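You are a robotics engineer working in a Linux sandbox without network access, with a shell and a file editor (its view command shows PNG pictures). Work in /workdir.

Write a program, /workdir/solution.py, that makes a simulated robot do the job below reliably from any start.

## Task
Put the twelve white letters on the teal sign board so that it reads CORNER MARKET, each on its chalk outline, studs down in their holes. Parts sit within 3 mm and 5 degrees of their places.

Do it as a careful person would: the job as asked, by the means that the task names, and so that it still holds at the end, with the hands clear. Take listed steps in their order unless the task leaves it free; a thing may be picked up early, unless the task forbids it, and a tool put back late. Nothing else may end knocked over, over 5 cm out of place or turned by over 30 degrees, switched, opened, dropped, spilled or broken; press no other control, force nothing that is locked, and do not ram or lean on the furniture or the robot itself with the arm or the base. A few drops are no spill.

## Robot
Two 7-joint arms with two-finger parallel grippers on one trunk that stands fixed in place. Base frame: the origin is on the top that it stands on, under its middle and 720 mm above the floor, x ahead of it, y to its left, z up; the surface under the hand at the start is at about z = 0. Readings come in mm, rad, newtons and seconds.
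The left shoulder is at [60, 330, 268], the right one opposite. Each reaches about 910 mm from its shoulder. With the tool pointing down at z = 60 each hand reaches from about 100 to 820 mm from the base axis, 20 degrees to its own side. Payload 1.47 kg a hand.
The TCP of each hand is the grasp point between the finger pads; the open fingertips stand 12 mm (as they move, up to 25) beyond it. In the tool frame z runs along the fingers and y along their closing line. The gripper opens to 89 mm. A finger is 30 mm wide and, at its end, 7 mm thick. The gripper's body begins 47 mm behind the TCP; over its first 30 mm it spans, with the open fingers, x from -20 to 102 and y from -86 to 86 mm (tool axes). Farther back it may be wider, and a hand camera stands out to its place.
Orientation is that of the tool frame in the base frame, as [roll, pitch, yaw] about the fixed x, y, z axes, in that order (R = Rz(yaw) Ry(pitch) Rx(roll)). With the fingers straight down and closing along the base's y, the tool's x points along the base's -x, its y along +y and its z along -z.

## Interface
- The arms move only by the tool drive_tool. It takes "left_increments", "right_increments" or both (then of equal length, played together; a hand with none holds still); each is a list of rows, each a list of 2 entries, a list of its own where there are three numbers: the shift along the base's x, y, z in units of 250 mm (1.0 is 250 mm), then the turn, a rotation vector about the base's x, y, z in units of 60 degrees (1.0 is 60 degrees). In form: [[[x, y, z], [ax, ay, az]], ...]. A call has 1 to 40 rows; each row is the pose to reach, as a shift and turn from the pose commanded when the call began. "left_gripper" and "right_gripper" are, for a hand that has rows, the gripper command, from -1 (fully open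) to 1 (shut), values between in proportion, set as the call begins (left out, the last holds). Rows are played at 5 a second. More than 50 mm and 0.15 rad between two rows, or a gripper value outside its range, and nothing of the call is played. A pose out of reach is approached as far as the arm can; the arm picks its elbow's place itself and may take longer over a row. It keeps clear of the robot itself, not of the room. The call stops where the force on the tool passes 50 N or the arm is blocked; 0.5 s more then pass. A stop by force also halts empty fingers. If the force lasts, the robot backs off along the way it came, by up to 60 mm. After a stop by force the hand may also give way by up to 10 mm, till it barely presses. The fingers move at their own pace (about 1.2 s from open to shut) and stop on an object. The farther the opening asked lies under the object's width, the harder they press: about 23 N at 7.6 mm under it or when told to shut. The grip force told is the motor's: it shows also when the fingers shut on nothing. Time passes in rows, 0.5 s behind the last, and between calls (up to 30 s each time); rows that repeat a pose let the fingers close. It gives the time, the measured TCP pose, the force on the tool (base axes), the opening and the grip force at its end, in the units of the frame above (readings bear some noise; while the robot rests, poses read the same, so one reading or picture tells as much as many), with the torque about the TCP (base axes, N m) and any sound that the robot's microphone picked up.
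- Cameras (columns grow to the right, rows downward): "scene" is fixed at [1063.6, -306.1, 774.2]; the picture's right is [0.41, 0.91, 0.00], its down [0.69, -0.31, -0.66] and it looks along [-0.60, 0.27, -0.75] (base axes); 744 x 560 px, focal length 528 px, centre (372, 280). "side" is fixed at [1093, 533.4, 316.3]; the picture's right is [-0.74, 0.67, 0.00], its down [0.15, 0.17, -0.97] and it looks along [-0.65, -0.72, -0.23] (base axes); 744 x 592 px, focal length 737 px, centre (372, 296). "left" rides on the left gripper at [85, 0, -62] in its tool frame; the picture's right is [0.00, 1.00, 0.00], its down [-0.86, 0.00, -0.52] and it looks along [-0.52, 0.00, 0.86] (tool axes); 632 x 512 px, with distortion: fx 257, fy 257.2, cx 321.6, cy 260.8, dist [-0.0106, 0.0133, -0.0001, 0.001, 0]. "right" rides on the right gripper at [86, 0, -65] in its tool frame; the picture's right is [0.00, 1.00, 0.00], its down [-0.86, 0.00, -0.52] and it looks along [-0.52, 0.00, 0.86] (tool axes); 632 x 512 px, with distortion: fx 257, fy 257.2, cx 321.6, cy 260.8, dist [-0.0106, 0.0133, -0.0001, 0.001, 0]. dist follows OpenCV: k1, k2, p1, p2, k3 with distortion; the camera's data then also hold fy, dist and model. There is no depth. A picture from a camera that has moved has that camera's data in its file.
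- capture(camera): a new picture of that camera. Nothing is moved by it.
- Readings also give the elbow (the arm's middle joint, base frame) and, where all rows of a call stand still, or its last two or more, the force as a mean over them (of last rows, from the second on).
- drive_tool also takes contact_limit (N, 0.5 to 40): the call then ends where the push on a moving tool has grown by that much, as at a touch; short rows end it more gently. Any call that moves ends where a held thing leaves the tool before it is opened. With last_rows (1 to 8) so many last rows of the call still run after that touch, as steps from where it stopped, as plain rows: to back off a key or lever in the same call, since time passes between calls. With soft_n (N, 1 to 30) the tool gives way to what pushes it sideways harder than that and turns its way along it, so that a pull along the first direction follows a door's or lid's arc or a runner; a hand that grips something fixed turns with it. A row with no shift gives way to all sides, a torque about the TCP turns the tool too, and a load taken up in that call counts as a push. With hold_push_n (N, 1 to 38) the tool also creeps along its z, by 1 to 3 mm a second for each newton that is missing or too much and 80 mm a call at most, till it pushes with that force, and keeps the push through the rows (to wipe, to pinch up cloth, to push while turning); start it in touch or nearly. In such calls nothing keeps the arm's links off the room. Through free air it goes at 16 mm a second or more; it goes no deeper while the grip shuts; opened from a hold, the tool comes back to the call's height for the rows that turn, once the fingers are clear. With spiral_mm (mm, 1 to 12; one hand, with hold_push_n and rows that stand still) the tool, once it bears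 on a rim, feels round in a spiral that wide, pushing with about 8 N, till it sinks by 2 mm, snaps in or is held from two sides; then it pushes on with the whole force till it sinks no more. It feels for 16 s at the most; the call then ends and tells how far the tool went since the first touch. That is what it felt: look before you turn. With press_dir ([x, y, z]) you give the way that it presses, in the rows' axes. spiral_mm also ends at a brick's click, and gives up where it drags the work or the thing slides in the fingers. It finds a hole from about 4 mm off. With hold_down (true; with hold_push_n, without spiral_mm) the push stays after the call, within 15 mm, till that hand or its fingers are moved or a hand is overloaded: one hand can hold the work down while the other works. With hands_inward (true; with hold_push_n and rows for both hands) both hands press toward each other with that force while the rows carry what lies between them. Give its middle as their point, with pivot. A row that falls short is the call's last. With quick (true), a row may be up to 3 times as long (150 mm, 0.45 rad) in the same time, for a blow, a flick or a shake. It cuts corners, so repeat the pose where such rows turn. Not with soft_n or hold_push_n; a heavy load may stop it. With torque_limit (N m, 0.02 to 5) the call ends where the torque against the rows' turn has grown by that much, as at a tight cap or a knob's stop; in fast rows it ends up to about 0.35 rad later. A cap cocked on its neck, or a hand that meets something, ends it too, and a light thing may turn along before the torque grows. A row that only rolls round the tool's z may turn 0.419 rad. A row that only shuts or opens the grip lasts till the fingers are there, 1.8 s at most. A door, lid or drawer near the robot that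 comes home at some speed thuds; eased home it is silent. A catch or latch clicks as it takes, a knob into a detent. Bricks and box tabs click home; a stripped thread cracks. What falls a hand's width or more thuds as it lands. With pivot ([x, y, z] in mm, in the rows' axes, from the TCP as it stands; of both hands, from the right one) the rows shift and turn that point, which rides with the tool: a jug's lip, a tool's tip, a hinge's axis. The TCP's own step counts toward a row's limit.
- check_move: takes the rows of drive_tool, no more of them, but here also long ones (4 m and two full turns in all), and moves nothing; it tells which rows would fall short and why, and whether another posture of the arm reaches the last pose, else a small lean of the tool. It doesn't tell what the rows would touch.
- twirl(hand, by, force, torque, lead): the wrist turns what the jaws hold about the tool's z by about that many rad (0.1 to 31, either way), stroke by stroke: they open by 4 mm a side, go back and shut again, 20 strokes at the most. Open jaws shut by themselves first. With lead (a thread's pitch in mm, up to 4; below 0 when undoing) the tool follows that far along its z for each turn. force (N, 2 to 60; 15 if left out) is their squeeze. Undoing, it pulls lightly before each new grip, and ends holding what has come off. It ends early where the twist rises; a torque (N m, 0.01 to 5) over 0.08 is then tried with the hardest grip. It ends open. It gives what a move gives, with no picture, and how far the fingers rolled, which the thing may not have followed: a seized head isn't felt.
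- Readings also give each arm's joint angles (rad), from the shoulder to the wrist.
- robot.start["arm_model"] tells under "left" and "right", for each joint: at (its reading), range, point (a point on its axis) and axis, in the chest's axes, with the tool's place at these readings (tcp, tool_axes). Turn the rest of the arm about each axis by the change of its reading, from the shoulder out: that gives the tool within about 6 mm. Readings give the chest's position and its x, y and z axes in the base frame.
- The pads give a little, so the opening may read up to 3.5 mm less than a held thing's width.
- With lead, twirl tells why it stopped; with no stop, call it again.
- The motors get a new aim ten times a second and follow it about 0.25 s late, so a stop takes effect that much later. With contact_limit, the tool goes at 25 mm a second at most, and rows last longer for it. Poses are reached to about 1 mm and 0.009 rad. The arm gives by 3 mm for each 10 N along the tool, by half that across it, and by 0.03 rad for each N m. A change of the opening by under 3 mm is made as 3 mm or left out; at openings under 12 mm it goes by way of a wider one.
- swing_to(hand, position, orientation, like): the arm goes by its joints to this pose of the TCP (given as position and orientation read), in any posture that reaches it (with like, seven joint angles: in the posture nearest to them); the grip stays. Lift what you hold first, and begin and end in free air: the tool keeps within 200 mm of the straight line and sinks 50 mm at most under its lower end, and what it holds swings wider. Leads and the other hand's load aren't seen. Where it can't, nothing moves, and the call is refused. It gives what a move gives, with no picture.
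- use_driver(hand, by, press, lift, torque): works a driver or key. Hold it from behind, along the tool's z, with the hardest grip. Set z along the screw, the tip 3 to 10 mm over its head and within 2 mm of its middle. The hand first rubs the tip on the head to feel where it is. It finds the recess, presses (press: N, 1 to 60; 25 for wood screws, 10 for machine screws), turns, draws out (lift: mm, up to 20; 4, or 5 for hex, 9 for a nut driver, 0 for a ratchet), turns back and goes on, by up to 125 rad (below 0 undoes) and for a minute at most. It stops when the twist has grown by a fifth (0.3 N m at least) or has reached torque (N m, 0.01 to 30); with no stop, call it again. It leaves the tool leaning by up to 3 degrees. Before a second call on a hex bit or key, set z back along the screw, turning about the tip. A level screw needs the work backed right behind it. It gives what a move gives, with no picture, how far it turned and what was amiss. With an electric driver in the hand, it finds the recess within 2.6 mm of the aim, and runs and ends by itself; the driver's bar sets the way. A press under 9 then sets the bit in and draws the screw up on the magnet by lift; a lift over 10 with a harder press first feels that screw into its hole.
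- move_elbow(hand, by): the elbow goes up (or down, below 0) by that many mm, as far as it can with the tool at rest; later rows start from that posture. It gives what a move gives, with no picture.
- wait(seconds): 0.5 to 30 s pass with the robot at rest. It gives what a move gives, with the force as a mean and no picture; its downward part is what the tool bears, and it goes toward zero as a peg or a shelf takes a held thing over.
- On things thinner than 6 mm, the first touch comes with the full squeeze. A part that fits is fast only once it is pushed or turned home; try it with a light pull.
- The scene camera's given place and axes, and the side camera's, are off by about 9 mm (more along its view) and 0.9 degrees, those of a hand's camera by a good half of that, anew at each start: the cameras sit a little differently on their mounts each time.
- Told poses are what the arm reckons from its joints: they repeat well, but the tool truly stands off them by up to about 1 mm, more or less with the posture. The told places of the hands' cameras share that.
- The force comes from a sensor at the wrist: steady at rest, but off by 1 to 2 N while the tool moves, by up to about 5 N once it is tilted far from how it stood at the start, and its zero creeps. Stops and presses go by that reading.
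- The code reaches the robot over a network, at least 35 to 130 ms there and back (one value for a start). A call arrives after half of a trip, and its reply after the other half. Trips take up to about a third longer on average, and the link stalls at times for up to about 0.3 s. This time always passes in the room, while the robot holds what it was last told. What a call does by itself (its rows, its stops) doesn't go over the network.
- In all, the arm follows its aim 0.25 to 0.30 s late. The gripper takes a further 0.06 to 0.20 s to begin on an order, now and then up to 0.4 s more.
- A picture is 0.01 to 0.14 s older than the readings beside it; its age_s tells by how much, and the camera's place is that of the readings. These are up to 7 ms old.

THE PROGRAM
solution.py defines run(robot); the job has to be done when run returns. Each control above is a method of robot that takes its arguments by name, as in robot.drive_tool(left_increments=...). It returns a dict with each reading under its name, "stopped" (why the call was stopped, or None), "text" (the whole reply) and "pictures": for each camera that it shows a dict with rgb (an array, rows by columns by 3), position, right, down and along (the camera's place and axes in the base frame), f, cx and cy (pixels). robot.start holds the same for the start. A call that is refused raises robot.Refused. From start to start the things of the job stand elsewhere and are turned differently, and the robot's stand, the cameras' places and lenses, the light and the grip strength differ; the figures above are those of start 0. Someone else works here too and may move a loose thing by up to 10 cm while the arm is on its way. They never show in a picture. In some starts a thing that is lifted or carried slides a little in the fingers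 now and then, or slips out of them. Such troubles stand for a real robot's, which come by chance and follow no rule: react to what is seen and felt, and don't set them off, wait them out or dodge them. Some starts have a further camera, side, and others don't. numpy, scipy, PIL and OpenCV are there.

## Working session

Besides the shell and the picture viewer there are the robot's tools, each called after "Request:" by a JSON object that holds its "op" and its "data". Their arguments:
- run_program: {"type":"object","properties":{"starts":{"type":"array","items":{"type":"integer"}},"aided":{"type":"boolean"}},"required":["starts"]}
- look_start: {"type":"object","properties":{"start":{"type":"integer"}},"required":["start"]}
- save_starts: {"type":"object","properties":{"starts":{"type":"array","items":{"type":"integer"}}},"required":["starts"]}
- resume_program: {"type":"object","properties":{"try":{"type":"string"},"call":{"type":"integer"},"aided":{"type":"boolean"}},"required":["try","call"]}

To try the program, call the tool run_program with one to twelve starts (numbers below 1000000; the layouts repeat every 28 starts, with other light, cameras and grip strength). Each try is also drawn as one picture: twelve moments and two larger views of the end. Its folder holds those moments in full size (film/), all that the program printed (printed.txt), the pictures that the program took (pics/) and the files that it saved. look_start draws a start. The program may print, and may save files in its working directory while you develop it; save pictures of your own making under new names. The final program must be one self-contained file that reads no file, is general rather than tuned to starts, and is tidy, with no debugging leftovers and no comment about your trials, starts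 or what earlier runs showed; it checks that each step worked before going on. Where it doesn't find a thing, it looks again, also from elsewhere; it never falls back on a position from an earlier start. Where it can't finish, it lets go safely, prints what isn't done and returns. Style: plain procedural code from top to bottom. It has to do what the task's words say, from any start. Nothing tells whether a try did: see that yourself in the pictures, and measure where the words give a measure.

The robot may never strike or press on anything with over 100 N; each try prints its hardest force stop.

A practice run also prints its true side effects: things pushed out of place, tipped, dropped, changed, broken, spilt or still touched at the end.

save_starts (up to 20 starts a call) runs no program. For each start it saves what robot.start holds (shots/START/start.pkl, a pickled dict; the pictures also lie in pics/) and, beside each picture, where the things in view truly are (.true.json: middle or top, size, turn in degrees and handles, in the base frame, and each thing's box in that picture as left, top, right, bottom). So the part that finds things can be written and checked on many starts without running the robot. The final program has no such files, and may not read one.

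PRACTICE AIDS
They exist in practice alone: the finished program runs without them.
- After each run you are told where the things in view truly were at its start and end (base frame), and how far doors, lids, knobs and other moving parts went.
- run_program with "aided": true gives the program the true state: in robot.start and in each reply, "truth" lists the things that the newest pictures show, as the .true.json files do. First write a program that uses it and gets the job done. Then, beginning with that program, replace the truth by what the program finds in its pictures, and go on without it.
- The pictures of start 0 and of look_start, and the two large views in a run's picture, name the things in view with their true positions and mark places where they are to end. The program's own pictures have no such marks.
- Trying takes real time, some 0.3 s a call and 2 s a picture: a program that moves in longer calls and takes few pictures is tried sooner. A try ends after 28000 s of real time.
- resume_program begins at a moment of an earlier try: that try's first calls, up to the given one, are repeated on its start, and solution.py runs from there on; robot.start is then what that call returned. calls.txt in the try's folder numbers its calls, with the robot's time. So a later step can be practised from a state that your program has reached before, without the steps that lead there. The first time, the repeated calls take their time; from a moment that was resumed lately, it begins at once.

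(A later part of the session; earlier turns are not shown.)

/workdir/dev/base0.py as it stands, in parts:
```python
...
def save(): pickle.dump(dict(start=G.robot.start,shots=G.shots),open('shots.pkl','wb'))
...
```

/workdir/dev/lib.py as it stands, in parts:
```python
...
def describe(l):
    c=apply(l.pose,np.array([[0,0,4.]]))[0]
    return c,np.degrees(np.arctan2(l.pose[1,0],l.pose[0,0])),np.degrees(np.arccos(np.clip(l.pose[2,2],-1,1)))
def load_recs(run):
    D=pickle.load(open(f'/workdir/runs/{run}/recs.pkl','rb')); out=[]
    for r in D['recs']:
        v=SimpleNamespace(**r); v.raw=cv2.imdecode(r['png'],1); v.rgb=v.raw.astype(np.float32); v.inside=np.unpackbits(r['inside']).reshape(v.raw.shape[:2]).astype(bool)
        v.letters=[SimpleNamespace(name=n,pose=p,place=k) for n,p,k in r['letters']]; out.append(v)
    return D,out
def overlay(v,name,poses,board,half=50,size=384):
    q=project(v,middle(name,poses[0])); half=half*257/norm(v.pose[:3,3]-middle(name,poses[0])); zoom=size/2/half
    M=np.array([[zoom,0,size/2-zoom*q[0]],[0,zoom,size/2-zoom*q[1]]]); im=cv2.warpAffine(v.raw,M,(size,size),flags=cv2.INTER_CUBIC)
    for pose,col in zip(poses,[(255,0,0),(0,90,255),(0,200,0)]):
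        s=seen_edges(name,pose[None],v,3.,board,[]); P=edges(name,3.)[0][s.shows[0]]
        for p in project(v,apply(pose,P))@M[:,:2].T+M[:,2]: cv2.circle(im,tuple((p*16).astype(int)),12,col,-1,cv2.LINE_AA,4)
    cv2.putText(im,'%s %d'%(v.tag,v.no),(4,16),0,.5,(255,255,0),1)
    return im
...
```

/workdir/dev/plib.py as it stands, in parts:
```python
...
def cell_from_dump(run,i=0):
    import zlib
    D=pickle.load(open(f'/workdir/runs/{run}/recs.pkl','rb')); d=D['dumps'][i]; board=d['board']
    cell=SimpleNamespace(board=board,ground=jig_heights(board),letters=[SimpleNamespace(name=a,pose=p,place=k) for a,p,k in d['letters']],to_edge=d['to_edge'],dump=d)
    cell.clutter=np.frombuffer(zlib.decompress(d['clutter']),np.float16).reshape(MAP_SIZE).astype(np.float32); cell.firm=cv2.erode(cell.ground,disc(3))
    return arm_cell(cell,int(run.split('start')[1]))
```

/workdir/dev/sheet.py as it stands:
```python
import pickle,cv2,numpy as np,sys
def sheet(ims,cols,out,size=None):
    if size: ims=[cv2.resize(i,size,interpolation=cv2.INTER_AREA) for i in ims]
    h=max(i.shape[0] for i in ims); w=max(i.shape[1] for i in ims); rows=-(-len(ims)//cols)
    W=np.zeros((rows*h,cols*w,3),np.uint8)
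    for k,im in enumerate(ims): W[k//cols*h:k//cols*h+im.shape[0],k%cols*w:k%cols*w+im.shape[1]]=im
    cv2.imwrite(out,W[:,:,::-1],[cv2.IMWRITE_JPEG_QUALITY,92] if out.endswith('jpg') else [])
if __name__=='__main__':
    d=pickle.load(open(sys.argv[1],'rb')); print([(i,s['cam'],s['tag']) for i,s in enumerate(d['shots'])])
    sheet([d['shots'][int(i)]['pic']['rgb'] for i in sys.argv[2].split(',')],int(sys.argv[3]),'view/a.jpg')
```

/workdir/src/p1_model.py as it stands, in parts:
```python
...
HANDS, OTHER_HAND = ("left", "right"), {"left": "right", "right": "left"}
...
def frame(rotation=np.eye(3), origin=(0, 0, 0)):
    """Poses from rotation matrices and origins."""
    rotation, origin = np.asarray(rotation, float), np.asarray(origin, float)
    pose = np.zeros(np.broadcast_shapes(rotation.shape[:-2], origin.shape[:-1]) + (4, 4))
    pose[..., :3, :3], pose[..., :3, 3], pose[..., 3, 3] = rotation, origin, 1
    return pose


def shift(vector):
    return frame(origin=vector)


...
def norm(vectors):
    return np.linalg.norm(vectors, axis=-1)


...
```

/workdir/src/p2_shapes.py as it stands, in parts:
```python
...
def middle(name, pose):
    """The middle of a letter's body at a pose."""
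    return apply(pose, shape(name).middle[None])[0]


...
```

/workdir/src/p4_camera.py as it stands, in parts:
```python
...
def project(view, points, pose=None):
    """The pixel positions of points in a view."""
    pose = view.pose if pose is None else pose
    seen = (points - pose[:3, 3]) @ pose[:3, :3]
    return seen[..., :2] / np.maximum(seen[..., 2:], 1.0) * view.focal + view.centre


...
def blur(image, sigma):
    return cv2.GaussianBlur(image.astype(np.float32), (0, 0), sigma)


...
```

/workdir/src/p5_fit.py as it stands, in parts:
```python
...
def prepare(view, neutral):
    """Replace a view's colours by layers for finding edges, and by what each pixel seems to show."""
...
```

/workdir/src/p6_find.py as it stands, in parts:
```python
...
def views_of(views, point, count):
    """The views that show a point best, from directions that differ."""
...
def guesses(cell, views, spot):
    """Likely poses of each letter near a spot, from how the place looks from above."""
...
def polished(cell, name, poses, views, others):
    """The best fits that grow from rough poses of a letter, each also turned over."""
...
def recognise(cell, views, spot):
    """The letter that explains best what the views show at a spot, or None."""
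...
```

```bash
cd /workdir && F="lower \|drift\|held True\|press 8\|joints differ"; echo == 31; grep -v "$F\|track " runs/015_start31/log.txt | cut -c1-330 | grep -v TAKE; echo == 27;  grep -v "$F" runs/015_start27/log.txt | cut -c1-200 | grep -B6 -A4 "release FAILED"; for s in 30 42; do echo == $s; grep -v "$F" runs/015_start$s/log.txt | cut -c1-200 | grep -B2 -A3 "FAILED"; done
```

```text
== 31
[29 89|112] cal left [405.5  36.1  26.3] yaw 0.00 mount [ 2.4  0.3 -8.2] [0.1 0.1 0.2] neutral 0.15
[29 89|112] cal right [405.5  35.5  25.6] yaw 0.02 mount [-3.1  1.4  8.1] [-0.5  0.3  0.2] neutral -0.02
[29 89|112] SURVEY
[29 89|401] rescan [405.5  35.8] inf n 9 gone [] new ['R(758,94,21 y-111 t16)57/0.48', 'M(574,-113,31 y-180 t0)106/0.55', 'N(738,-138,14 y160 t0)108/0.65', 'E(464,-303,14 y64 t21)186/0.75', 'A(284,-169,12 y-140 t14)111/0.64', 'E(513,182,14 y-96 t21)106/0.60', 'R(134,-13,30 y180 t1)101/0.58', 'O(134,83,29 y-91 t1)65/0.52', 'K(669
[32 127|438] rescan [ 380.1 -278.4] 35 n 10 gone [] new ['R(380,-279,13 y-9 t0)168/0.77'] doubts []
[35 134|448] rescan [ 403.  -113.8] 35 n 10 gone [] new [] doubts [[403, -113]]
[38 142|457] rescan [ 195.3 -146.3] 35 n 11 gone [] new ['T(197,-152,11 y43 t16)98/0.65'] doubts []
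[41 151|466] rescan [ 890.2 -411.5] 35 n 11 gone [] new [] doubts []
[44 156|472] rescan [ 957.9 -352.3] 35 n 11 gone [] new [] doubts []
[47 167|481] rescan [489.7 386.4] 35 n 11 gone [] new [] doubts []
[48 173|486] rescan [ 988.1 -377.2] 35 n 11 gone [] new [] doubts [[1023, -404], [1024, -378]]
[49 178|491]   swing_over NONE right [ -58.2 -237.5   88.2] lean 36 from [-2.46, -0.4, -0.09, 2.79, -0.25, 1.24, -2.35] to [2.21, -0.33, 0.0, 2.84, 0.19, 1.24, -2.6]
[49 178|491]   glide NONE right [ -58.2 -237.5   88.2] lean 36 from [-2.46, -0.4, -0.09, 2.79, -0.25, 1.24, -2.35] to [2.21, -0.33, 0.0, 2.84, 0.19, 1.24, -2.6]
[49 178|491]   swing_over NONE right [-131.  -306.3  101.4] lean 32 from [-2.46, -0.4, -0.09, 2.79, -0.25, 1.24, -2.35] to [2.78, -0.3, 0.0, 2.75, 0.22, 1.23, 2.6]
[49 178|491]   glide NONE right [-131.  -306.3  101.4] lean 32 from [-2.46, -0.4, -0.09, 2.79, -0.25, 1.24, -2.35] to [2.78, -0.3, 0.0, 2.75, 0.22, 1.23, 2.6]
[50 184|498] rescan [ -38.6 -346.6] 35 n 11 gone [] new [] doubts [[-23, -326]]
[50 190|502]   swing_over NONE left [-130.4  286.8  105.9] lean 31 from [-0.61, -0.6, 0.01, 2.2, 0.01, 1.25, 2.19] to [2.68, -0.33, 0.0, 2.75, 0.23, 1.22, 2.5]
[50 190|503]   glide NONE left [-130.4  286.8  105.9] lean 31 from [-0.61, -0.6, 0.01, 2.2, 0.01, 1.25, 2.19] to [2.68, -0.33, 0.0, 2.75, 0.23, 1.22, 2.5]
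[50 190|503]   swing_over NONE left [-111.2  332.2  129.6] lean 23 from [-0.61, -0.6, 0.01, 2.2, 0.01, 1.25, 2.19] to [2.89, -0.68, 0.0, 2.9, 0.21, 1.28, 1.97]
[50 190|503]   glide NONE left [-111.2  332.2  129.6] lean 23 from [-0.61, -0.6, 0.01, 2.2, 0.01, 1.25, 2.19] to [2.89, -0.68, 0.0, 2.9, 0.21, 1.28, 1.97]
[50 190|503]   swing_over NONE left [-57.5 219.6  86.3] lean 36 from [-0.61, -0.6, 0.01, 2.2, 0.01, 1.25, 2.19] to [2.12, -0.27, 0.0, 2.8, 0.21, 1.23, -2.71]
[50 190|503]   glide NONE left [-57.5 219.6  86.3] lean 36 from [-0.61, -0.6, 0.01, 2.2, 0.01, 1.25, 2.19] to [2.12, -0.27, 0.0, 2.8, 0.21, 1.23, -2.71]
[52 195|510] rescan [-44.2 330.8] 35 n 11 gone [] new [] doubts [[-24, 322]]
[62 279|629]   replan left w56 c0.1 -> 4 lean 0
[96 520|1077] SURVEY
[115 568|1138] rescan [405.5  35.8] inf n 11 gone [] new [] doubts [[404, -113], [-28, -328], [50, -415], [876, 382], [822, 389], [-31, 319], [145, -413], [399, 29], [493, 386], [694, 392], [-39, -345], [843, 397]]
[118 583|1152] rescan [ 404.  -112.9] 35 n 12 gone [] new ['C(401,-114,29 y180 t0)100/0.66'] doubts []
== 27
[83 586|1220] RECOVER O(445,234,76 y-35 t74)
[87 603|1241] rescan [448.6 231.3] 110 n 12 gone [] new ['O(437,313,23 y-60 t90)106/0.55'] doubts []
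[87 603|1241]   recovered n 12 truth [([437.0, 314.0, 22.0], -58.0, 90)]
[87 603|1242] TAKE O(437,313,23 y-60 t90) lean 30 left w56 c6.2 -> [435.8 249. ] lean 35
[88 611|1249]   track O 1 [-0.2  0.5 -0.2] [-0.8  0.1  0.1] 128/0.75
[91 635|1279]   track O 1 [-2.1 -0.1  0.9] [ 3.1  4.2 -8.6] 33/0.41
[91 635|1279]   release FAILED
[91 635|1279] RECOVER O(434,249,14 y0 t25)
[95 647|1293] rescan [432. 249.] 110 n 12 gone [] new ['O(435,250,14 y-1 t25)146/0.77'] doubts []
[95 647|1293]   recovered n 12 truth [([435.0, 250.0, 13.0], 0.0, 25)]
[95 647|1294] TAKE O(435,250,14 y-1 t25) lean 25 left w56 c1.1 -> 1 lean 0
== 30
[65 367|890] TAKE E(762,98,16 y8 t11) lean 19 left w56 c2.5 -> 10 lean 30
[66 370|892]   track E 1 [ 4.8 -0.2 -1.9] [-10.2   7.    1.5] 110/0.76
[66 370|892]   take FAILED
[66 370|892] RECOVER E(762,98,16 y8 t11)
[70 381|903] rescan [761.1  98.5] 110 n 12 gone [] new ['E(767,99,14 y7 t21)105/0.67'] doubts []
[70 381|903]   recovered n 12 truth [([324.0, -5.0, 30.0], 179.0, 0), ([768.0, 100.0, 13.0], 7.0, 22)]
== 42
[53 283|722] TAKE R(356,-283,14 y42 t0) lean 0 left w56 c0.5 -> 5 lean 0
[54 287|726]   track R 1 [-3.   3.5  0.4] [10.5  9.2 -1.5] -80/0.05
[54 287|726]   take FAILED
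[54 287|726] RECOVER R(356,-283,14 y42 t0)
[58 303|744] rescan [ 353.6 -284.3] 110 n 12 gone [] new ['R(388,-358,12 y31 t21)130/0.69'] doubts []
[58 303|744]   recovered n 12 truth [([388.0, -357.0, 13.0], 31.0, 22), ([417.0, 76.0, 30.0], 180.0, 0), ([422.0, -6.0, 30.0], -180.0, 0)]
--
[74 426|956]   swing_over NONE right [ 41.1 147.4  87.8] lean 5 from [1.02, 0.13, 0.19, 2.37, -0.92, 0.65, 1.95] to [1.61, 0.19, -0.01, 2.27, 0.05, 0.6, -0.28]
[74 426|956]   glide NONE right [ 41.1 147.4  87.8] lean 5 from [1.02, 0.13, 0.19, 2.37, -0.92, 0.65, 1.95] to [1.61, 0.19, -0.01, 2.27, 0.05, 0.6, -0.28]
[74 426|956]   approach FAILED
[74 426|957] TAKE O(42,142,15 y105 t25) lean 9 right w55 c3.6 -> 1 lean 30
[75 434|963]   track O 1 [-0.3  2.5 -2.7] [0.2 1.7 2.7] 185/0.84
[78 464|1072]    press 12 h -0.8 err [-0.2  0.2  0.1] F [-1.2 -0.7 10.4]
```

```bash
cd /workdir && export OPENBLAS_NUM_THREADS=1 && cat > /tmp/q9.py <<'E'
exec(open('/workdir/dev/plib.py').read())
D,R=load_recs('015_start31'); cell=cell_from_dump('015_start31')
V=[v for v in R if v.no in (32,33,34)]; W=[v for v in R if v.no in (115,116,117)]
pose=cell.board@frame(np.eye(3),(4,149,0)); ims=[]
for v in V+W: prepare(v,D['neutral'][v.hand])
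for v in V+W: ims.append(overlay(v,'C',[shift((0,0,0))@pose],cell.board,70,256)); 
def crop(v,a):
    q=project(v,middle('C',pose)); half=70*257/norm(v.pose[:3,3]-middle('C',pose)); z=128/half
    return cv2.warpAffine(a,np.array([[z,0,128-z*q[0]],[0,z,128-z*q[1]]]),(256,256))
wh=[np.dstack([crop(v,v.kinds[...,1])]*3) for v in V+W]
from PIL import Image
Image.fromarray(np.vstack([np.hstack(ims),np.hstack(wh)])).save('view/c31.png')
for U in (V,W):
    spot=np.array([403.,-113]); f=recognise(cell,U,spot); print([v.hand for v in U],f and (f.name,describe(f),f.score,f.share))
    g=guesses(cell,views_of(U,np.r_[spot,20],4),spot); print({k:round(float(s.max())) for k,(p,s) in g.items()})
    print([(round(x.score),round(x.share,2)) for x in polished(cell,'C',pose[None],U,cell.letters)])
    print([(describe(SimpleNamespace(pose=p)),round(float(s))) for p,s in zip(*g['C'])][:5])
E
python3 /tmp/q9.py
```

```text
['right', 'right', 'right'] None
{'A': -4, 'C': -8, 'E': -2, 'K': -6, 'M': -5, 'N': -6, 'O': -10, 'R': -3, 'T': -5}
[(45, np.float64(0.6)), (8, np.float64(0.48)), (46, np.float64(0.48)), (81, np.float64(0.6))]
[((array([ 403.  , -113.  ,   33.19]), np.float64(179.9999999999997), np.float64(8.144481502960801e-06)), -8), ((array([ 399.5 , -113.  ,   40.26]), np.float64(-173.9999999999989), np.float64(179.99998377830073)), -10), ((array([ 405.08, -115.59,   54.07]), np.float64(-100.50168451512361), np.float64(90.41220336750955)), -11), ((array([ 414.92, -117.41,   54.08]), np.float64(79.49831548487643), np.float64(90.41220336750955)), -11), ((array([ 405.01, -112.96,   54.55]), np.float64(89.92202410887315), np.float64(93.7123953005765)), -11)]
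['right', 'right', 'right'] ('C', (array([ 401.43, -113.74,   29.21]), np.float64(179.92410921254552), np.float64(0.3150802781268442)), np.float64(99.86751406952182), np.float64(0.6569589851651767))
{'A': 4, 'C': 10, 'E': 4, 'K': 2, 'M': 2, 'N': 2, 'O': 4, 'R': 5, 'T': 3}
[(63, np.float64(0.66)), (25, np.float64(0.52)), (60, np.float64(0.52)), (100, np.float64(0.66))]
[((array([ 399.5 , -113.  ,   33.18]), np.float64(179.9999999999997), np.float64(8.144481502960801e-06)), 10), ((array([ 399.5 , -113.  ,   40.26]), np.float64(-173.9999999999989), np.float64(179.99998377830073)), 8), ((array([ 398.72, -112.64,   47.92]), np.float64(-175.5173399443817), np.float64(59.2834444681788)), 0), ((array([ 399.5 , -113.  ,   40.25]), np.float64(150.00000000000114), np.float64(179.99998377830073)), -1), ((array([ 407.44, -112.59,   48.22]), np.float64(173.74626010133616), np.float64(63.04842027497754)), -1)]
```

View /workdir/view/c31.png

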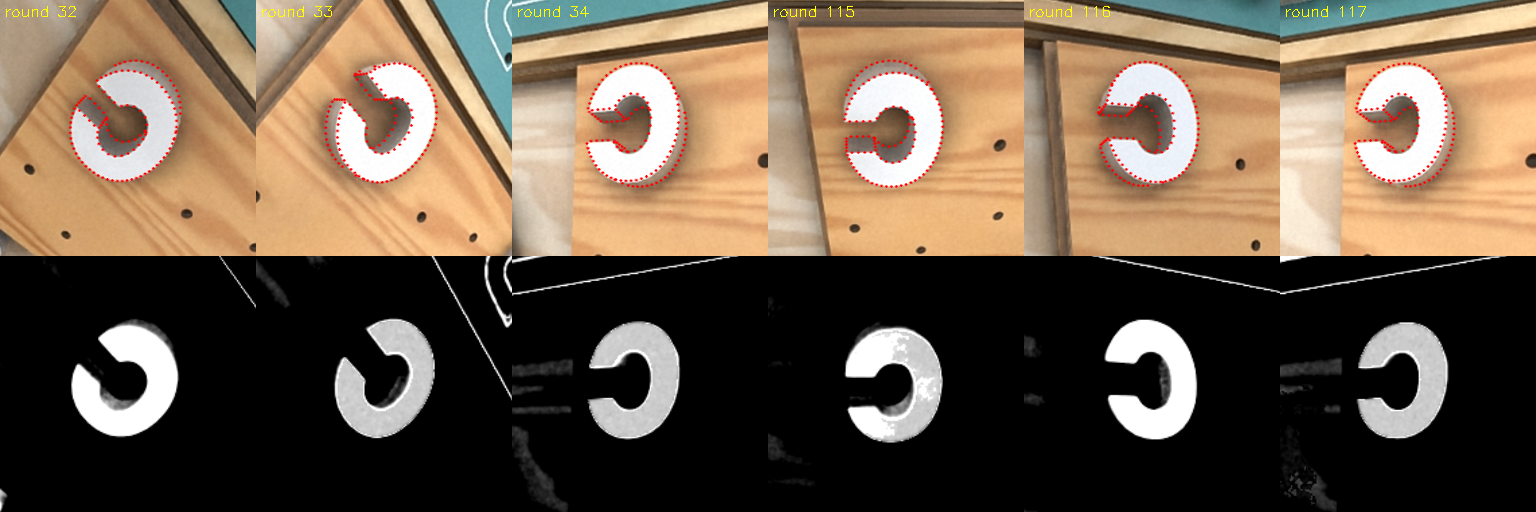

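```bash
cd /workdir && export OPENBLAS_NUM_THREADS=1 && cat > /tmp/q10.py <<'E'
exec(open('/workdir/dev/lib.py').read())
import re
from PIL import Image
for run in sorted(glob.glob('runs/01[345]*')):
    log=open(run+'/log.txt').read(); neu=re.findall(r'neutral (\S+)',log)
    out=[]
    for h in HANDS:
        fs=sorted(glob.glob(run+f'/pics/*{h}.png'))[:16]; big=[];rs=[]
        for f in fs:
            im=np.array(Image.open(f).convert('RGB'))[:330]; b=blur(im,.7)
            n,_,st,_=cv2.connectedComponentsWithStats((b[...,2]>243).astype(np.uint8)); big.append(st[1:,4].max() if n>1 else 0); rs.append((b[...,0]>249).mean())
        out.append('%s maxblob %d redsat %.2f'%(h[0],max(big or [0]),max(rs or [0])))
    print(run[5:],neu,*out)
E
python3 /tmp/q10.py
```

```text
013_start1 ['0.14', '0.15'] l maxblob 0 redsat 0.00 r maxblob 0 redsat 0.00
013_start13 ['0.05', '0.07'] l maxblob 818 redsat 0.08 r maxblob 461 redsat 0.00
013_start25 ['0.02', '0.06'] l maxblob 0 redsat 0.00 r maxblob 0 redsat 0.00
013_start4 ['0.05', '0.06'] l maxblob 87 redsat 0.00 r maxblob 2175 redsat 0.02
013_start6 ['0.06', '0.01'] l maxblob 0 redsat 0.00 r maxblob 2642 redsat 0.03
013_start7 ['0.04', '0.04'] l maxblob 0 redsat 0.00 r maxblob 1501 redsat 0.02
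013_start8 ['0.03', '0.08'] l maxblob 0 redsat 0.00 r maxblob 0 redsat 0.00
013_start9 ['-0.04', '-0.02'] l maxblob 2906 redsat 0.01 r maxblob 3080 redsat 0.12
014_start10 ['0.14', '0.09'] l maxblob 0 redsat 0.00 r maxblob 0 redsat 0.00
014_start13 ['0.05', '0.07'] l maxblob 798 redsat 0.08 r maxblob 0 redsat 0.01
014_start15 ['-0.03', '-0.01'] l maxblob 2908 redsat 0.02 r maxblob 2208 redsat 0.03
014_start16 ['0.09', '0.09'] l maxblob 1697 redsat 0.34 r maxblob 3171 redsat 0.25
014_start17 ['0.10', '0.06'] l maxblob 0 redsat 0.00 r maxblob 2 redsat 0.00
014_start18 ['0.08', '0.07'] l maxblob 0 redsat 0.00 r maxblob 497 redsat 0.01
014_start6 ['0.06', '0.01'] l maxblob 0 redsat 0.00 r maxblob 2571 redsat 0.03
014_start8 ['0.03', '0.08'] l maxblob 0 redsat 0.00 r maxblob 0 redsat 0.00
015_start19 ['0.08', '0.10'] l maxblob 0 redsat 0.00 r maxblob 0 redsat 0.00
015_start20 ['-0.04', '-0.03'] l maxblob 0 redsat 0.00 r maxblob 1995 redsat 0.00
015_start21 ['0.07', '0.08'] l maxblob 0 redsat 0.00 r maxblob 719 redsat 0.01
015_start23 ['0.19', '0.09'] l maxblob 0 redsat 0.12 r maxblob 0 redsat 0.00
015_start27 ['0.08', '0.08'] l maxblob 0 redsat 0.00 r maxblob 443 redsat 0.02
015_start30 ['0.11', '0.25'] l maxblob 0 redsat 0.00 r maxblob 0 redsat 0.02
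015_start31 ['0.15', '-0.02'] l maxblob 56 redsat 0.14 r maxblob 2925 redsat 0.14
015_start33 ['0.15', '0.07'] l maxblob 0 redsat 0.00 r maxblob 2729 redsat 0.12
015_start39 ['0.06', '-0.00'] l maxblob 314 redsat 0.08 r maxblob 2072 redsat 0.01
015_start40 ['0.14', '0.02'] l maxblob 0 redsat 0.00 r maxblob 0 redsat 0.00
015_start42 ['0.04', '0.10'] l maxblob 0 redsat 0.00 r maxblob 118 redsat 0.00
015_start50 ['0.13', '0.09'] l maxblob 0 redsat 0.01 r maxblob 0 redsat 0.00
```

```bash
cd /workdir && ls && ls src dev && wc -l src/* && cat mk.sh && cat src/p5_fit* 
```

```text
__pycache__
dev
mk.sh
pics
runs
shots
solution.py
src
start0
view
dev:
a1.py
a2.py
a3.py
a4.py
a5.py
base0.py
cal0.pkl
cal0.py
cal1.npy
cal1.py
cal2.py
cal3.py
cal_1.pkl
cal_11.pkl
cal_12.pkl
cal_14.pkl
cal_19.pkl
cal_22.pkl
cal_24.pkl
cal_25.pkl
cal_26.pkl
cal_32.pkl
cal_5.pkl
cell_1.pkl
cell_11.pkl
cell_12.pkl
cell_14.pkl
cell_19.pkl
cell_22.pkl
cell_24.pkl
cell_25.pkl
cell_26.pkl
cell_32.pkl
cell_5.pkl
chroma.py
collect.py
drop.py
ed.py
exp1.py
explib.py
geo0.py
jig.py
kin0.py
lib.py
nodrop.py
plib.py
prep.py
shapes.py
sheet.py
summ.py
t1.py
t10.py
t11.py
t12.py
t13.py
t2.py
t3.py
t4.py
t5.py
t6.py
t7.py
t8.py
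t9.py
trace.py

src:
p1_model.py
p2_shapes.py
p3_arm.py
p4_camera.py
p5_fit.py
p6_find.py
p7_plan.py
p8_survey.py
p9_run.py
  128 src/p1_model.py
  160 src/p2_shapes.py
  232 src/p3_arm.py
  151 src/p4_camera.py
  168 src/p5_fit.py
  253 src/p6_find.py
  210 src/p7_plan.py
  179 src/p8_survey.py
  293 src/p9_run.py
 1774 total
#!/bin/bash
# mk.sh [extra files]: build solution.py
cd /workdir && cat src/p*.py "$@" > solution.py && python3 -m py_compile solution.py && wc -l solution.py


# ---------------------------------------------------------------- fitting a letter's shape to pictures

LAYER_UNIT = np.float32(4000)  # a view's layers are kept as 16-bit integers, to save memory


def chroma(rgb):
    """How warm each pixel is; where red is overexposed, it is judged by green."""
    soft = blur(rgb, 0.7) + 3
    red = np.where(soft[..., 0] > 252, np.maximum(soft[..., 0], 1.09 * soft[..., 1]), soft[..., 0])
    return np.log(red / soft[..., 2])


def uncovered(view):
    """The pixels that neither the hand nor the robot's fixed parts cover."""
    mask = view.inside.astype(np.uint8)
    solids = [apply(view.tool, box_skin(box, 20.0)) for box in hand_boxes(view.opening)[:11]]
    for a, b, radius in FIXED_PARTS:
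        ball = radius * unit(box_skin(np.array([-np.ones(3), np.ones(3)]), 0.5))
        solids += [centre + ball for centre in np.linspace(a, b, int(3 * norm(np.subtract(a, b)) / radius))]
    for points in solids:
        points = points[(points - view.pose[:3, 3]) @ view.pose[:3, 2] > 10]
        if len(points):
            cv2.fillConvexPoly(mask, cv2.convexHull(project(view, points).astype(np.int32)), 0)
    return cv2.erode(mask, disc(4))


def prepare(view, neutral):
    """Replace a view's colours by layers for finding edges, and by what each pixel seems to show."""
    warmth, soft = chroma(view.rgb) - neutral, blur(view.rgb, 0.6)
    level = np.percentile(soft[:300, :, 1], 80)
    white = np.clip((0.2 - warmth) / 0.12, 0, 1) * np.clip((warmth + 0.3) / 0.15, 0, 1)
    white *= np.clip(soft[..., 1] / level / 0.1 - 2, 0, 1)
    warm = soft[..., 0] - np.exp(neutral) * soft[..., 2]
    layers = np.dstack([soft[..., 1] / level, 1.5 * warm / level, white, view.inside])
    view.layers = np.round(LAYER_UNIT * layers.clip(-8, 8)).astype(np.int16)
    kinds = np.dstack([np.ones_like(white), white, np.abs(warmth - 0.3) < 0.18, np.abs(warmth - 0.2) > 0.5])
    view.kinds = (255 * kinds * uncovered(view)[..., None]).astype(np.uint8)
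    view.colour_weight, view.rgb, view.inside = 1.0, None, None
    return view


def layers_at(view, pixels):
    """Brightness, warmth, whiteness and validity of a view at pixel positions."""
    return sample(view.layers, pixels) / LAYER_UNIT


def spans(eye, ray, boxes):
    """Where lines from the eye enter and leave boxes."""
    ray = np.where(np.abs(ray) < 1e-6, 1e-6, ray)[..., None, :]
    low, high = (boxes[:, 0] - eye[..., None, :]) / ray, (boxes[:, 1] - eye[..., None, :]) / ray
    first, last = np.minimum(low, high), np.maximum(low, high)
    return (np.maximum(np.maximum(first[..., 0], first[..., 1]), np.maximum(first[..., 2], 0)),
            np.minimum(np.minimum(last[..., 0], last[..., 1]), last[..., 2]))


def behind_boxes(pose, boxes, eye, points):
    """Whether boxes, given in a frame, hide the points."""
    eye, points = apply(inverse(pose), eye[None])[0], apply(inverse(pose), points)
    first, last = spans(eye, unit(points - eye), boxes)
    return (np.minimum(last, norm(points - eye)[..., None] - 1) > first).any(-1)


def pierced(name, eye, points, beyond=-0.6):
    """Whether the lines from the eye to the points, all in a letter's frame, pass through its body."""
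    ray = unit(points - eye)
    first, last = spans(eye, ray, np.array([[(-26.5, -28, 0), (26.5, 28, THICK)]]))
    last = np.minimum(last, norm(points - eye)[..., None] + beyond)
    steps = first + (last - first) * np.linspace(0, 1, 9)
    pixels = (eye[..., None, :2] + 40) * 4 + steps[..., None] * (ray[..., None, :2] * 4)
    return (sample(shape(name).depth, pixels) > 0.35).any(-1) & (last > first)[..., 0]


def hidden(view, points, board, letters):
    """Whether the hand, the jig or other letters hide the points in a view."""
    eye = view.pose[:3, 3]
    covered = behind_boxes(view.tool, hand_boxes(view.opening)[:11], eye, points)
    covered |= behind_boxes(board, JIG, eye, points)
    for letter in letters:
        if norm(letter.pose[:3, 3] - points.reshape(-1, 3)[0]) < 130:
            back = inverse(letter.pose)
            covered |= pierced(letter.name, apply(back, eye[None])[0], apply(back, points))
    return covered


@lru_cache(None)
def edges(name, spacing):
    """Points on a letter's edges, with each edge's direction and the normals of the two faces that meet in it."""
    parts = []
    for ring in shape(name).rings:
        points, direction = along_ring(ring, spacing, 1.0)
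        if len(ring) > 15:
            points, direction = (part[::max(1, round(spacing / 4))] for part in (points, direction))
        for z, side in ((0, -1), (THICK, 1)):
            parts.append((at_height(points, z), at_height(direction, 0), outward(direction),
                          np.tile(side * UP, (len(points), 1))))
        before, after = outward(unit(ring - np.roll(ring, 1, 0))), outward(unit(np.roll(ring, -1, 0) - ring))
        sharp = np.sum(before * after, 1) < 0.8
        for i, z in enumerate(np.linspace(2, THICK - 2, round(15 / spacing))):
            keep = sharp | (i % 3 == 1)
            parts.append((at_height(ring[keep], z), np.tile(UP, (keep.sum(), 1)), before[keep], after[keep]))
    return [np.concatenate(part) for part in zip(*parts)]


def seen_edges(name, poses, view, spacing, board, letters):
    """Per pose and edge point: whether it shows, whether the letter lies on each side of it, and how sure it is."""
    points, direction, first, second = edges(name, spacing)
    eye = apply(inverse(poses), view.pose[None, :3, 3])
    ray = unit(points - eye)
    facing = [-np.sum(ray * normal, -1) for normal in (first, second)]
    sharp = np.sum(first * second, -1) < 0.8
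    shows = np.where(sharp, np.maximum(*facing) > 0.08, facing[0] * facing[1] < 0)
    world = apply(poses, points)
    shows &= ~pierced(name, eye, points) & (layers_at(view, project(view, world))[..., 3] > 0.99)
    shows[shows] = ~hidden(view, world[shows], board, letters) if shows.any() else []
    aside = 1.5 * unit(np.cross(direction, ray))
    lit = [(poses[:, 2, :3] @ normal.T) * (cosine > 0.1) for normal, cosine in zip((first, second), facing)]
    return SimpleNamespace(shows=shows, sides=[pierced(name, eye, points + s * aside, 200) for s in (-1, 1)],
                           sure=np.clip(0.35 + np.maximum(*lit), 0.35, 1))


def search_edges(name, poses, view, seen, spacing, reach):
    """For the edge points that show: how far off the picture's edge lies, how clear it is, and the pose's effect."""
    points, direction = edges(name, spacing)[:2]
    which, index = np.nonzero(seen.shows)
    world = apply(poses, points)[which, index]
    sight = world - view.pose[:3, 3]
    aside = unit(np.cross((direction @ np.swapaxes(poses[:, :3, :3], 1, 2))[which, index], sight))
    pixels = project(view, world)
    across = project(view, world + aside) - pixels
    step = max(0.6, reach / 6) / np.clip(np.median(norm(across)), 1, 1.6) if len(which) else 1
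    offsets = np.arange(-np.ceil(reach / step) - 2, np.ceil(reach / step) + 2.1) * step
    values = layers_at(view, pixels[:, None] + offsets[:, None] * across[:, None])
    change = values[:, 2:, :2] - values[:, :-2, :2]
    slope = np.hypot(change[..., 0], change[..., 1]) / min(1, 2 * step / 2.5)
    left, peak, right = slope[:, :-2], slope[:, 1:-1], slope[:, 2:]
    bend = np.maximum(4 * peak - 2 * left - 2 * right, 1e-6)
    offset = offsets[2:-2] + step * np.clip((right - left) / bend, -0.5, 0.5)
    clear = peak ** 2 / (peak ** 2 + 0.09 ** 2) * (peak >= np.maximum(left, right))
    for side, white in zip(seen.sides, (values[:, :-4, 2], values[:, 4:, 2])):
        clear *= 1 - view.colour_weight * np.where(side[which, index, None], 0.7 - 0.7 * white, 0.4 * white)
    best = np.argmax(clear * np.exp(-2 * (offset / reach) ** 2), 1)
    offset, clear = (np.take_along_axis(part, best[:, None], 1)[:, 0] for part in (offset, clear))
    lever = world - apply(poses, shape(name).middle[None])[which, 0]
    return which, offset, clear, seen.sure[which, index], np.c_[aside, np.cross(lever, aside)]


def fit_edges(name, poses, views, reaches, spacing, board, letters=()):
    """Move poses of a letter onto the pictures' edges; returns them, their scores and the shares of edges found."""
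    stiffness = np.diag([1.0] * 3 + [500.0] * 3) * 0.3
    for turn_no, reach in enumerate(reaches):
        if turn_no % 4 == 0:
            seen = [seen_edges(name, poses, view, spacing, board, letters) for view in views]
        found = [search_edges(name, poses, view, known, spacing, reach) for view, known in zip(views, seen)]
        which, offset, clear, sure, effect = (np.concatenate(part) for part in zip(*found))
        member = (which == np.arange(len(poses))[:, None]).astype(np.float32)
        rest = offset
        for _ in range(3):
            weight = member * (clear * sure / (1 + (3 * rest / reach) ** 2))
            normal = (weight @ (effect[:, :, None] * effect[:, None]).reshape(-1, 36)).reshape(-1, 6, 6) + stiffness
            change = np.linalg.solve(normal, (weight @ (effect * offset[:, None]))[..., None])[..., 0]
            rest = offset - np.sum(effect * change[which], 1)
        centres = shift(apply(poses, shape(name).middle[None])[:, 0])
        poses = centres @ nudge(change) @ inverse(centres) @ poses
    support = clear * np.exp(-(rest / max(0.8, reach / 2.5)) ** 2)
    scores = member @ (support - 0.35 * sure) * spacing / len(views)
    return poses, scores, member @ (support * sure) / (member @ sure + 1)
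```

```bash
cd /workdir && cat src/p6_find* && cat /tmp/q9.py && cat /tmp/q8.py
```

```text
# ---------------------------------------------------------------- finding letters on the table

CELL = 3.0  # the spacing of the plan view
WINDOW = grid(*[np.arange(-13, 14) * CELL] * 2)
WINDOW = WINDOW[norm(WINDOW) < 42]
TABLE = np.stack(np.meshgrid(np.arange(-60, 1030, CELL), np.arange(-420, 421, CELL), indexing="ij"), -1)
SHOWN, WHITE, WOOD, OTHER = range(4)  # the layers of a view's kinds


@lru_cache(None)
def plan_views(name):
    """A letter in attitudes all over the sphere, and for each what it should show from above."""
    form, count = shape(name), 140
    heights, spin = np.linspace(1, -1, count), np.arange(count) * 2.39996
    ups = np.c_[np.sqrt(1 - heights[:, None] ** 2) * np.c_[np.cos(spin), np.sin(spin)], heights]
    ups = np.r_[rests(name)[:, 2, :3], ups]
    attitudes, patterns = frame(onto(ups, UP)) @ shift((0, 0, -THICK / 2)), []
    for attitude in attitudes:
        points = apply(attitude, form.body)
        order = np.argsort(points[:, 2])
        columns, rows = np.round(points[order, :2] / 1.5 + 32).astype(int).T
        lit = np.zeros((65, 65), np.float32)
        lit[rows, columns] = 1 + np.clip(1.6 * form.normals[order] @ attitude[2, :3], 0, 1)
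        body = blur(lit > 0, 1.0)
        pattern = np.dstack([body, blur(np.maximum(lit - 1, 0), 1.0), np.clip(blur(body, 2.5) - body, 0, 1)])
        patterns.append(sample(pattern, WINDOW / 1.5 + 32))
    return attitudes, np.array(patterns)


def agreement(views, points, kind):
    """The share of the views, among those that show the points, in which they look like a kind of thing."""
    total = sum(sample(view.kinds, project(view, points)) / 255 for view in views)
    return total[..., kind] / (total[..., SHOWN] + 0.05)


def whiteness(cell, views, places):
    """How surely something white stands at these places of the table."""
    ground = height_at(cell.ground, places)
    return np.max([agreement(views, np.dstack([places, ground + z]), WHITE) for z in np.arange(6, 50, 5.0)], 0) ** 5


def distance_inside(mask):
    """How far each place of the plan view lies inside a region."""
    return CELL * cv2.distanceTransform(mask.astype(np.uint8), cv2.DIST_L2, 5)


def map_table(cell, views):
    """Note how far the table's top extends, and heap up in the height map whatever else lies on it."""
    points = np.dstack([TABLE, np.full(TABLE.shape[:2], 4.0)])
    beside_jig = height_at(cell.ground, TABLE) < cell.board[2, 3] - 20
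    wood = cv2.morphologyEx((agreement(views, points, WOOD) > 0.5).astype(np.uint8), cv2.MORPH_OPEN, disc(5))
    top = cv2.fillConvexPoly(np.zeros_like(wood), cv2.convexHull(cv2.findNonZero(wood | ~beside_jig)), 1)
    cell.to_edge = distance_inside(top)
    heap = (beside_jig & (agreement(views, points, OTHER) > 0.7)).astype(np.uint8)
    heap = cv2.morphologyEx(heap, cv2.MORPH_OPEN, disc(3))
    heap |= cv2.dilate(heap, disc(30)) & (agreement(views, points, SHOWN) < 0.5)
    heap = cv2.morphologyEx(heap, cv2.MORPH_CLOSE, disc(7))
    heights = np.minimum(0.9 * distance_inside(heap) + 6 * heap, 100)
    to_map = np.c_[CELL * np.eye(2), (TABLE[0, 0] - MAP_ORIGIN)[::-1]]
    cell.clutter = np.maximum(cv2.warpAffine(heights, to_map, MAP_SIZE[::-1]), cell.ground)


def views_of(views, point, count):
    """The views that show a point best, from directions that differ."""
    if not views:
        return []
    around = point + 25 * grid((-1, 0, 1), (-1, 0, 1), (0,))
    worth = np.array([(sample(view.kinds, project(view, around))[:, SHOWN].mean() / 255) ** 3 for view in views])
    sights = np.array([view.pose[:3, 3] - point for view in views])
    worth *= (200 / norm(sights)) ** 2 * (unit(sights)[:, 2] > 0.6)
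    chosen = []
    while len(chosen) < count and worth.max() > 0.08:
        chosen.append(worth.argmax())
        worth *= np.clip(norm(unit(sights) - unit(sights[chosen[-1]])) / 0.5, 0, 1)
    return [views[i] for i in chosen]


def stud_contrast(cell, name, pose, views, letters):
    """How plainly the studs that should show at this pose do show, from -1 to 1 for each."""
    total = 0.0
    for view in views:
        axis = np.array([(x, y, z) for x, y in STUDS[name] for z in (-4, -6, -8)])
        points, eye = apply(pose, axis), view.pose[:3, 3]
        shows = ~pierced(name, apply(inverse(pose), eye[None])[0], axis) & ~hidden(view, points, cell.board, letters)
        aside = unit(np.cross(pose[:3, 2] + 1e-3, points - eye))
        values = layers_at(view, project(view, points[:, None] + np.linspace(-4, 4, 9)[:, None] * aside[:, None]))
        shows &= values[..., 3].min(1) > 0.99
        colours = values[..., :2] - values[:, :1, :2]
        blends = colours[:, None, -1:] * np.linspace(0, 1, 12)[:, None]
        total += np.clip(norm(colours[:, 2:7, None] - blends).min(2).max(1) / 0.06 - 1.3, -1, 1) @ shows
    return total / 3 / len(views)


def rest_gap(cell, name, poses, heights, sink=STUD_LENGTH):
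    """How far a letter floats over a height map; studs may sink into the racks and the board, which have holes."""
    body, pins = (apply(poses, points) for points in (shape(name).body[::7], shape(name).pins[::3]))
    under = height_at(heights, pins)
    under -= sink * (under > cell.board[2, 3] - 2)
    return np.percentile(np.c_[body[..., 2] - height_at(heights, body), pins[..., 2] - under], 0.3, axis=1)


def guesses(cell, views, spot):
    """Likely poses of each letter near a spot, from how the place looks from above."""
    half = 22
    places = spot + grid(*[np.arange(-half, half + 1) * CELL] * 2).reshape(2 * half + 1, -1, 2)
    plan = (whiteness(cell, views, places) * unexplained(cell, places)).astype(np.float32).T
    shifts = grid(*[np.arange(-21, 22, 3.5)] * 2)
    shifts = shifts[norm(shifts) < 22]
    spins = turn(np.outer(np.arange(30) * np.pi / 15, UP))
    patches = np.array([sample(plan, (WINDOW @ spin[:2, :2].T + shifts[:, None]) / CELL + half) for spin in spins])
    found = {}
    for name in OUTLINES:
        attitudes, patterns = plan_views(name)
        body, lit, around = np.moveaxis(patterns, -1, 0)
        scores = patches.reshape(-1, len(WINDOW)) @ (0.5 * (body + lit) - around).T - (0.12 * body + 0.38 * lit).sum(1)
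        scores = scores.reshape(len(spins), len(shifts), -1)
        places, scores = scores.argmax(1), scores.max(1)
        scores[:, :len(rests(name)) + 1] += 4
        spin, attitude = np.unravel_index(np.argsort(-scores, None)[:400], scores.shape)
        poses = frame(spins[spin], at_height(spot + shifts[places[spin, attitude]], 0)) @ attitudes[attitude]
        keep = distinct(poses, 16, 0.45)
        poses = poses[keep]
        poses[:, 2, 3] -= rest_gap(cell, name, poses, cell.firm, 0.7 * STUD_LENGTH)
        found[name] = poses, scores[spin, attitude][keep]
    return found


def distinct(poses, count, angle):
    """The indices of the first poses that differ from all before them."""
    left, chosen = np.ones(len(poses), bool), []
    while left.any() and len(chosen) < count:
        chosen.append(left.argmax())
        distance, turned = apart(poses, poses[chosen[-1]])
        left &= (turned > angle) | (distance > 25 * angle)
    return chosen


def unexplained(cell, places):
    """Whether the places lie clear of the letters known so far and of the robot."""
    free = off_robot(np.concatenate([places, np.full(places.shape[:-1] + (1,), 20.0)], -1)) > 18
    for letter in cell.letters:
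        if letter is not cell.held:
            taken = np.zeros((121, 121), np.uint8)
            taken[tuple(np.round(shape(letter.name).skin @ letter.pose[:2, :3].T + 60).astype(int).T[::-1])] = 1
            free &= sample(cv2.dilate(taken, disc(3)), places - letter.pose[:2, 3] + 60) == 0
    return free


def varied(pose, turns, shifts=((0, 0, 0),)):
    """A letter's pose, turned about its body's middle and shifted by each of the given amounts in its own frame."""
    centre = shift((0, 0, THICK / 2))
    return (pose @ centre @ frame(turn(turns)[:, None], shifts) @ inverse(centre)).reshape(-1, 4, 4)


def judged(cell, name, poses, views, others):
    """Closely fitted poses of a letter, scored by its edges, its studs, how it rests and whether it is one too many."""
    poses, scores, shares = fit_edges(name, poses, views, (4, 3, 2.5, 2, 2, 1.5), 3.0, cell.board, others)
    gaps = rest_gap(cell, name, poses, cell.firm)
    scores += 20 * np.array([stud_contrast(cell, name, pose, views, others) for pose in poses])
    scores -= 5 * np.clip(-gaps - 3, 0, 8) + 2 * np.clip(gaps - 3, 0, 6)
    scores -= 25 * (sum(other.name == name for other in others) >= sum(place[0] == name for place in PLACES))
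    return [SimpleNamespace(name=name, pose=pose, score=score, share=share, place=None)
            for pose, score, share in zip(poses, scores, shares)]


def polished(cell, name, poses, views, others):
    """The best fits that grow from rough poses of a letter, each also turned over."""
    poses, scores, _ = fit_edges(name, poses, views, (7, 6, 5, 4, 4, 3), 6.0, cell.board, others)
    order = [i for i in np.argsort(-scores) if scores[i] >= scores.max() - 25]
    poses = poses[order][distinct(poses[order], 2, 0.15)]
    poses = np.concatenate([varied(pose, np.pi * np.eye(4)[:, :3]) for pose in poses])
    return judged(cell, name, poses[distinct(poses, 8, 0.15)], views, others)


def refit(cell, letter, views, others):
    """A letter fitted anew, from its pose and from poses near it."""
    tilts = 0.3 * np.array([(0, 0, 0), (1, 0, 0), (-1, 0, 0), (0, 1, 0), (0, -1, 0)])
    poses = varied(letter.pose, tilts, [(0, 0, 0), (0, 0, 5), (0, 0, -5)])
    return max(polished(cell, letter.name, poses, views, others), key=lambda fit: fit.score)


def recognise(cell, views, spot):
    """The letter that explains best what the views show at a spot, or None."""
    views = views_of(views, np.r_[spot, 20], 4)
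    if len(views) < 2:
        return None
    found = guesses(cell, views, spot)
    least = 0.6 * max(scores.max() for _, scores in found.values())
    fits = [fit for name, (poses, scores) in found.items() if scores.max() > least
            for fit in polished(cell, name, poses[scores > least], views, cell.letters)]
    if not fits:
        return None
    best = max(fits, key=lambda fit: fit.score)
    return max(best, refit(cell, best, views, cell.letters), key=lambda fit: fit.score)


def find_fallen(cell, letter, views):
    """The best fit of a letter that fell straight down from its last pose, also onto other letters; or None."""
    name, centre = letter.name, middle(letter.name, letter.pose)
    views = views_of(views, np.r_[centre[:2], 45], 4)
    if len(views) < 2:
        return None
    heights = cv2.erode(heights_of(cell), disc(1))
    tilts = 0.35 * np.array([(0, 0, 0), (1, 0, 0), (-1, 0, 0), (0, 1, 0), (0, -1, 0)])
    attitudes = (turn(tilts)[:, None] @ turn(np.outer(np.arange(-2, 3) * 0.25, UP))).reshape(-1, 3, 3)
    offsets = grid(*[np.arange(-45, 46, 9)] * 2, [0])
    fits = []
    for attitude in attitudes:
        poses = frame(attitude, centre + offsets[norm(offsets) < 50]) @ shift(-centre) @ letter.pose
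        poses[:, 2, 3] -= rest_gap(cell, name, poses, heights, 0.5 * STUD_LENGTH)
        poses, scores, _ = fit_edges(name, poses, views, (7, 6, 5, 4), 7.0, cell.board)
        fits += [fit for fit, gap in zip(zip(scores, poses), rest_gap(cell, name, poses, heights)) if abs(gap) < 8]
    if not fits:
        return None
    poses = np.array([pose for _, pose in sorted(fits, key=lambda fit: -fit[0])])
    fits = judged(cell, name, poses[distinct(poses, 24, 0.12)], views, cell.letters)
    fits = [fit for fit in fits if abs(rest_gap(cell, name, fit.pose[None], heights)[0]) < 6]
    return max(fits, key=lambda fit: fit.score, default=None)


def is_sure(letter):
    """Whether a fit is good enough to act on."""
    return letter is not None and letter.score > 35 and letter.share > 0.36


def white_spots(cell, plan):
    """Where the plan view shows something white of a letter's size that no known letter explains; likeliest first."""
    plan = (plan * unexplained(cell, TABLE)).astype(np.float32)
    mass, around = (cv2.filter2D(plan, -1, disc(radius).astype(np.float32)) * CELL ** 2 for radius in (9, 19))
    worth, spots = np.where(mass > 200, np.minimum(mass, 1500) * mass / (around + 1) + 0.05 * mass, 0), []
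    while worth.max() > 0:
        spot = TABLE.reshape(-1, 2)[worth.argmax()]
        worth[norm(TABLE - spot) < 45] = 0
        weight = plan * (norm(TABLE - spot) < 33)
        spots.append(np.tensordot(weight, TABLE, 2) / weight.sum())
    return spots


def find_letters(cell, views, region):
    """Add to the known letters those that the views show in a region; returns the white spots that stay in doubt."""
    plan, doubts = whiteness(cell, views, TABLE) * region * (cell.to_edge > 6), []
    while len(cell.letters) < len(PLACES) and len(doubts) < 10:
        spots = [spot for spot in white_spots(cell, plan) if all(norm(spot - doubt) > 12 for doubt in doubts)]
        if not spots:
            break
        letter = recognise(cell, views, spots[0])
        if is_sure(letter):
            cell.letters.append(letter)
        else:
            doubts.append(spots[0])
    return [spot for spot in white_spots(cell, plan) if any(norm(spot - doubt) < 25 for doubt in doubts)]
exec(open('/workdir/dev/plib.py').read())
D,R=load_recs('015_start31'); cell=cell_from_dump('015_start31')
V=[v for v in R if v.no in (32,33,34)]; W=[v for v in R if v.no in (115,116,117)]
pose=cell.board@frame(np.eye(3),(4,149,0)); ims=[]
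for v in V+W: prepare(v,D['neutral'][v.hand])
for v in V+W: ims.append(overlay(v,'C',[shift((0,0,0))@pose],cell.board,70,256)); 
def crop(v,a):
    q=project(v,middle('C',pose)); half=70*257/norm(v.pose[:3,3]-middle('C',pose)); z=128/half
    return cv2.warpAffine(a,np.array([[z,0,128-z*q[0]],[0,z,128-z*q[1]]]),(256,256))
wh=[np.dstack([crop(v,v.kinds[...,1])]*3) for v in V+W]
from PIL import Image
Image.fromarray(np.vstack([np.hstack(ims),np.hstack(wh)])).save('view/c31.png')
for U in (V,W):
    spot=np.array([403.,-113]); f=recognise(cell,U,spot); print([v.hand for v in U],f and (f.name,describe(f),f.score,f.share))
    g=guesses(cell,views_of(U,np.r_[spot,20],4),spot); print({k:round(float(s.max())) for k,(p,s) in g.items()})
    print([(round(x.score),round(x.share,2)) for x in polished(cell,'C',pose[None],U,cell.letters)])
    print([(describe(SimpleNamespace(pose=p)),round(float(s))) for p,s in zip(*g['C'])][:5])
import sys
exec(open('/workdir/dev/lib.py').read())
cell,V,T=setup(11); V=V[:29]; map_table(cell,V); find_letters(cell,V,np.ones(TABLE.shape[:2],bool))
pickle.dump((cell.clutter,cell.letters),open(sys.argv[1],'wb'))
```

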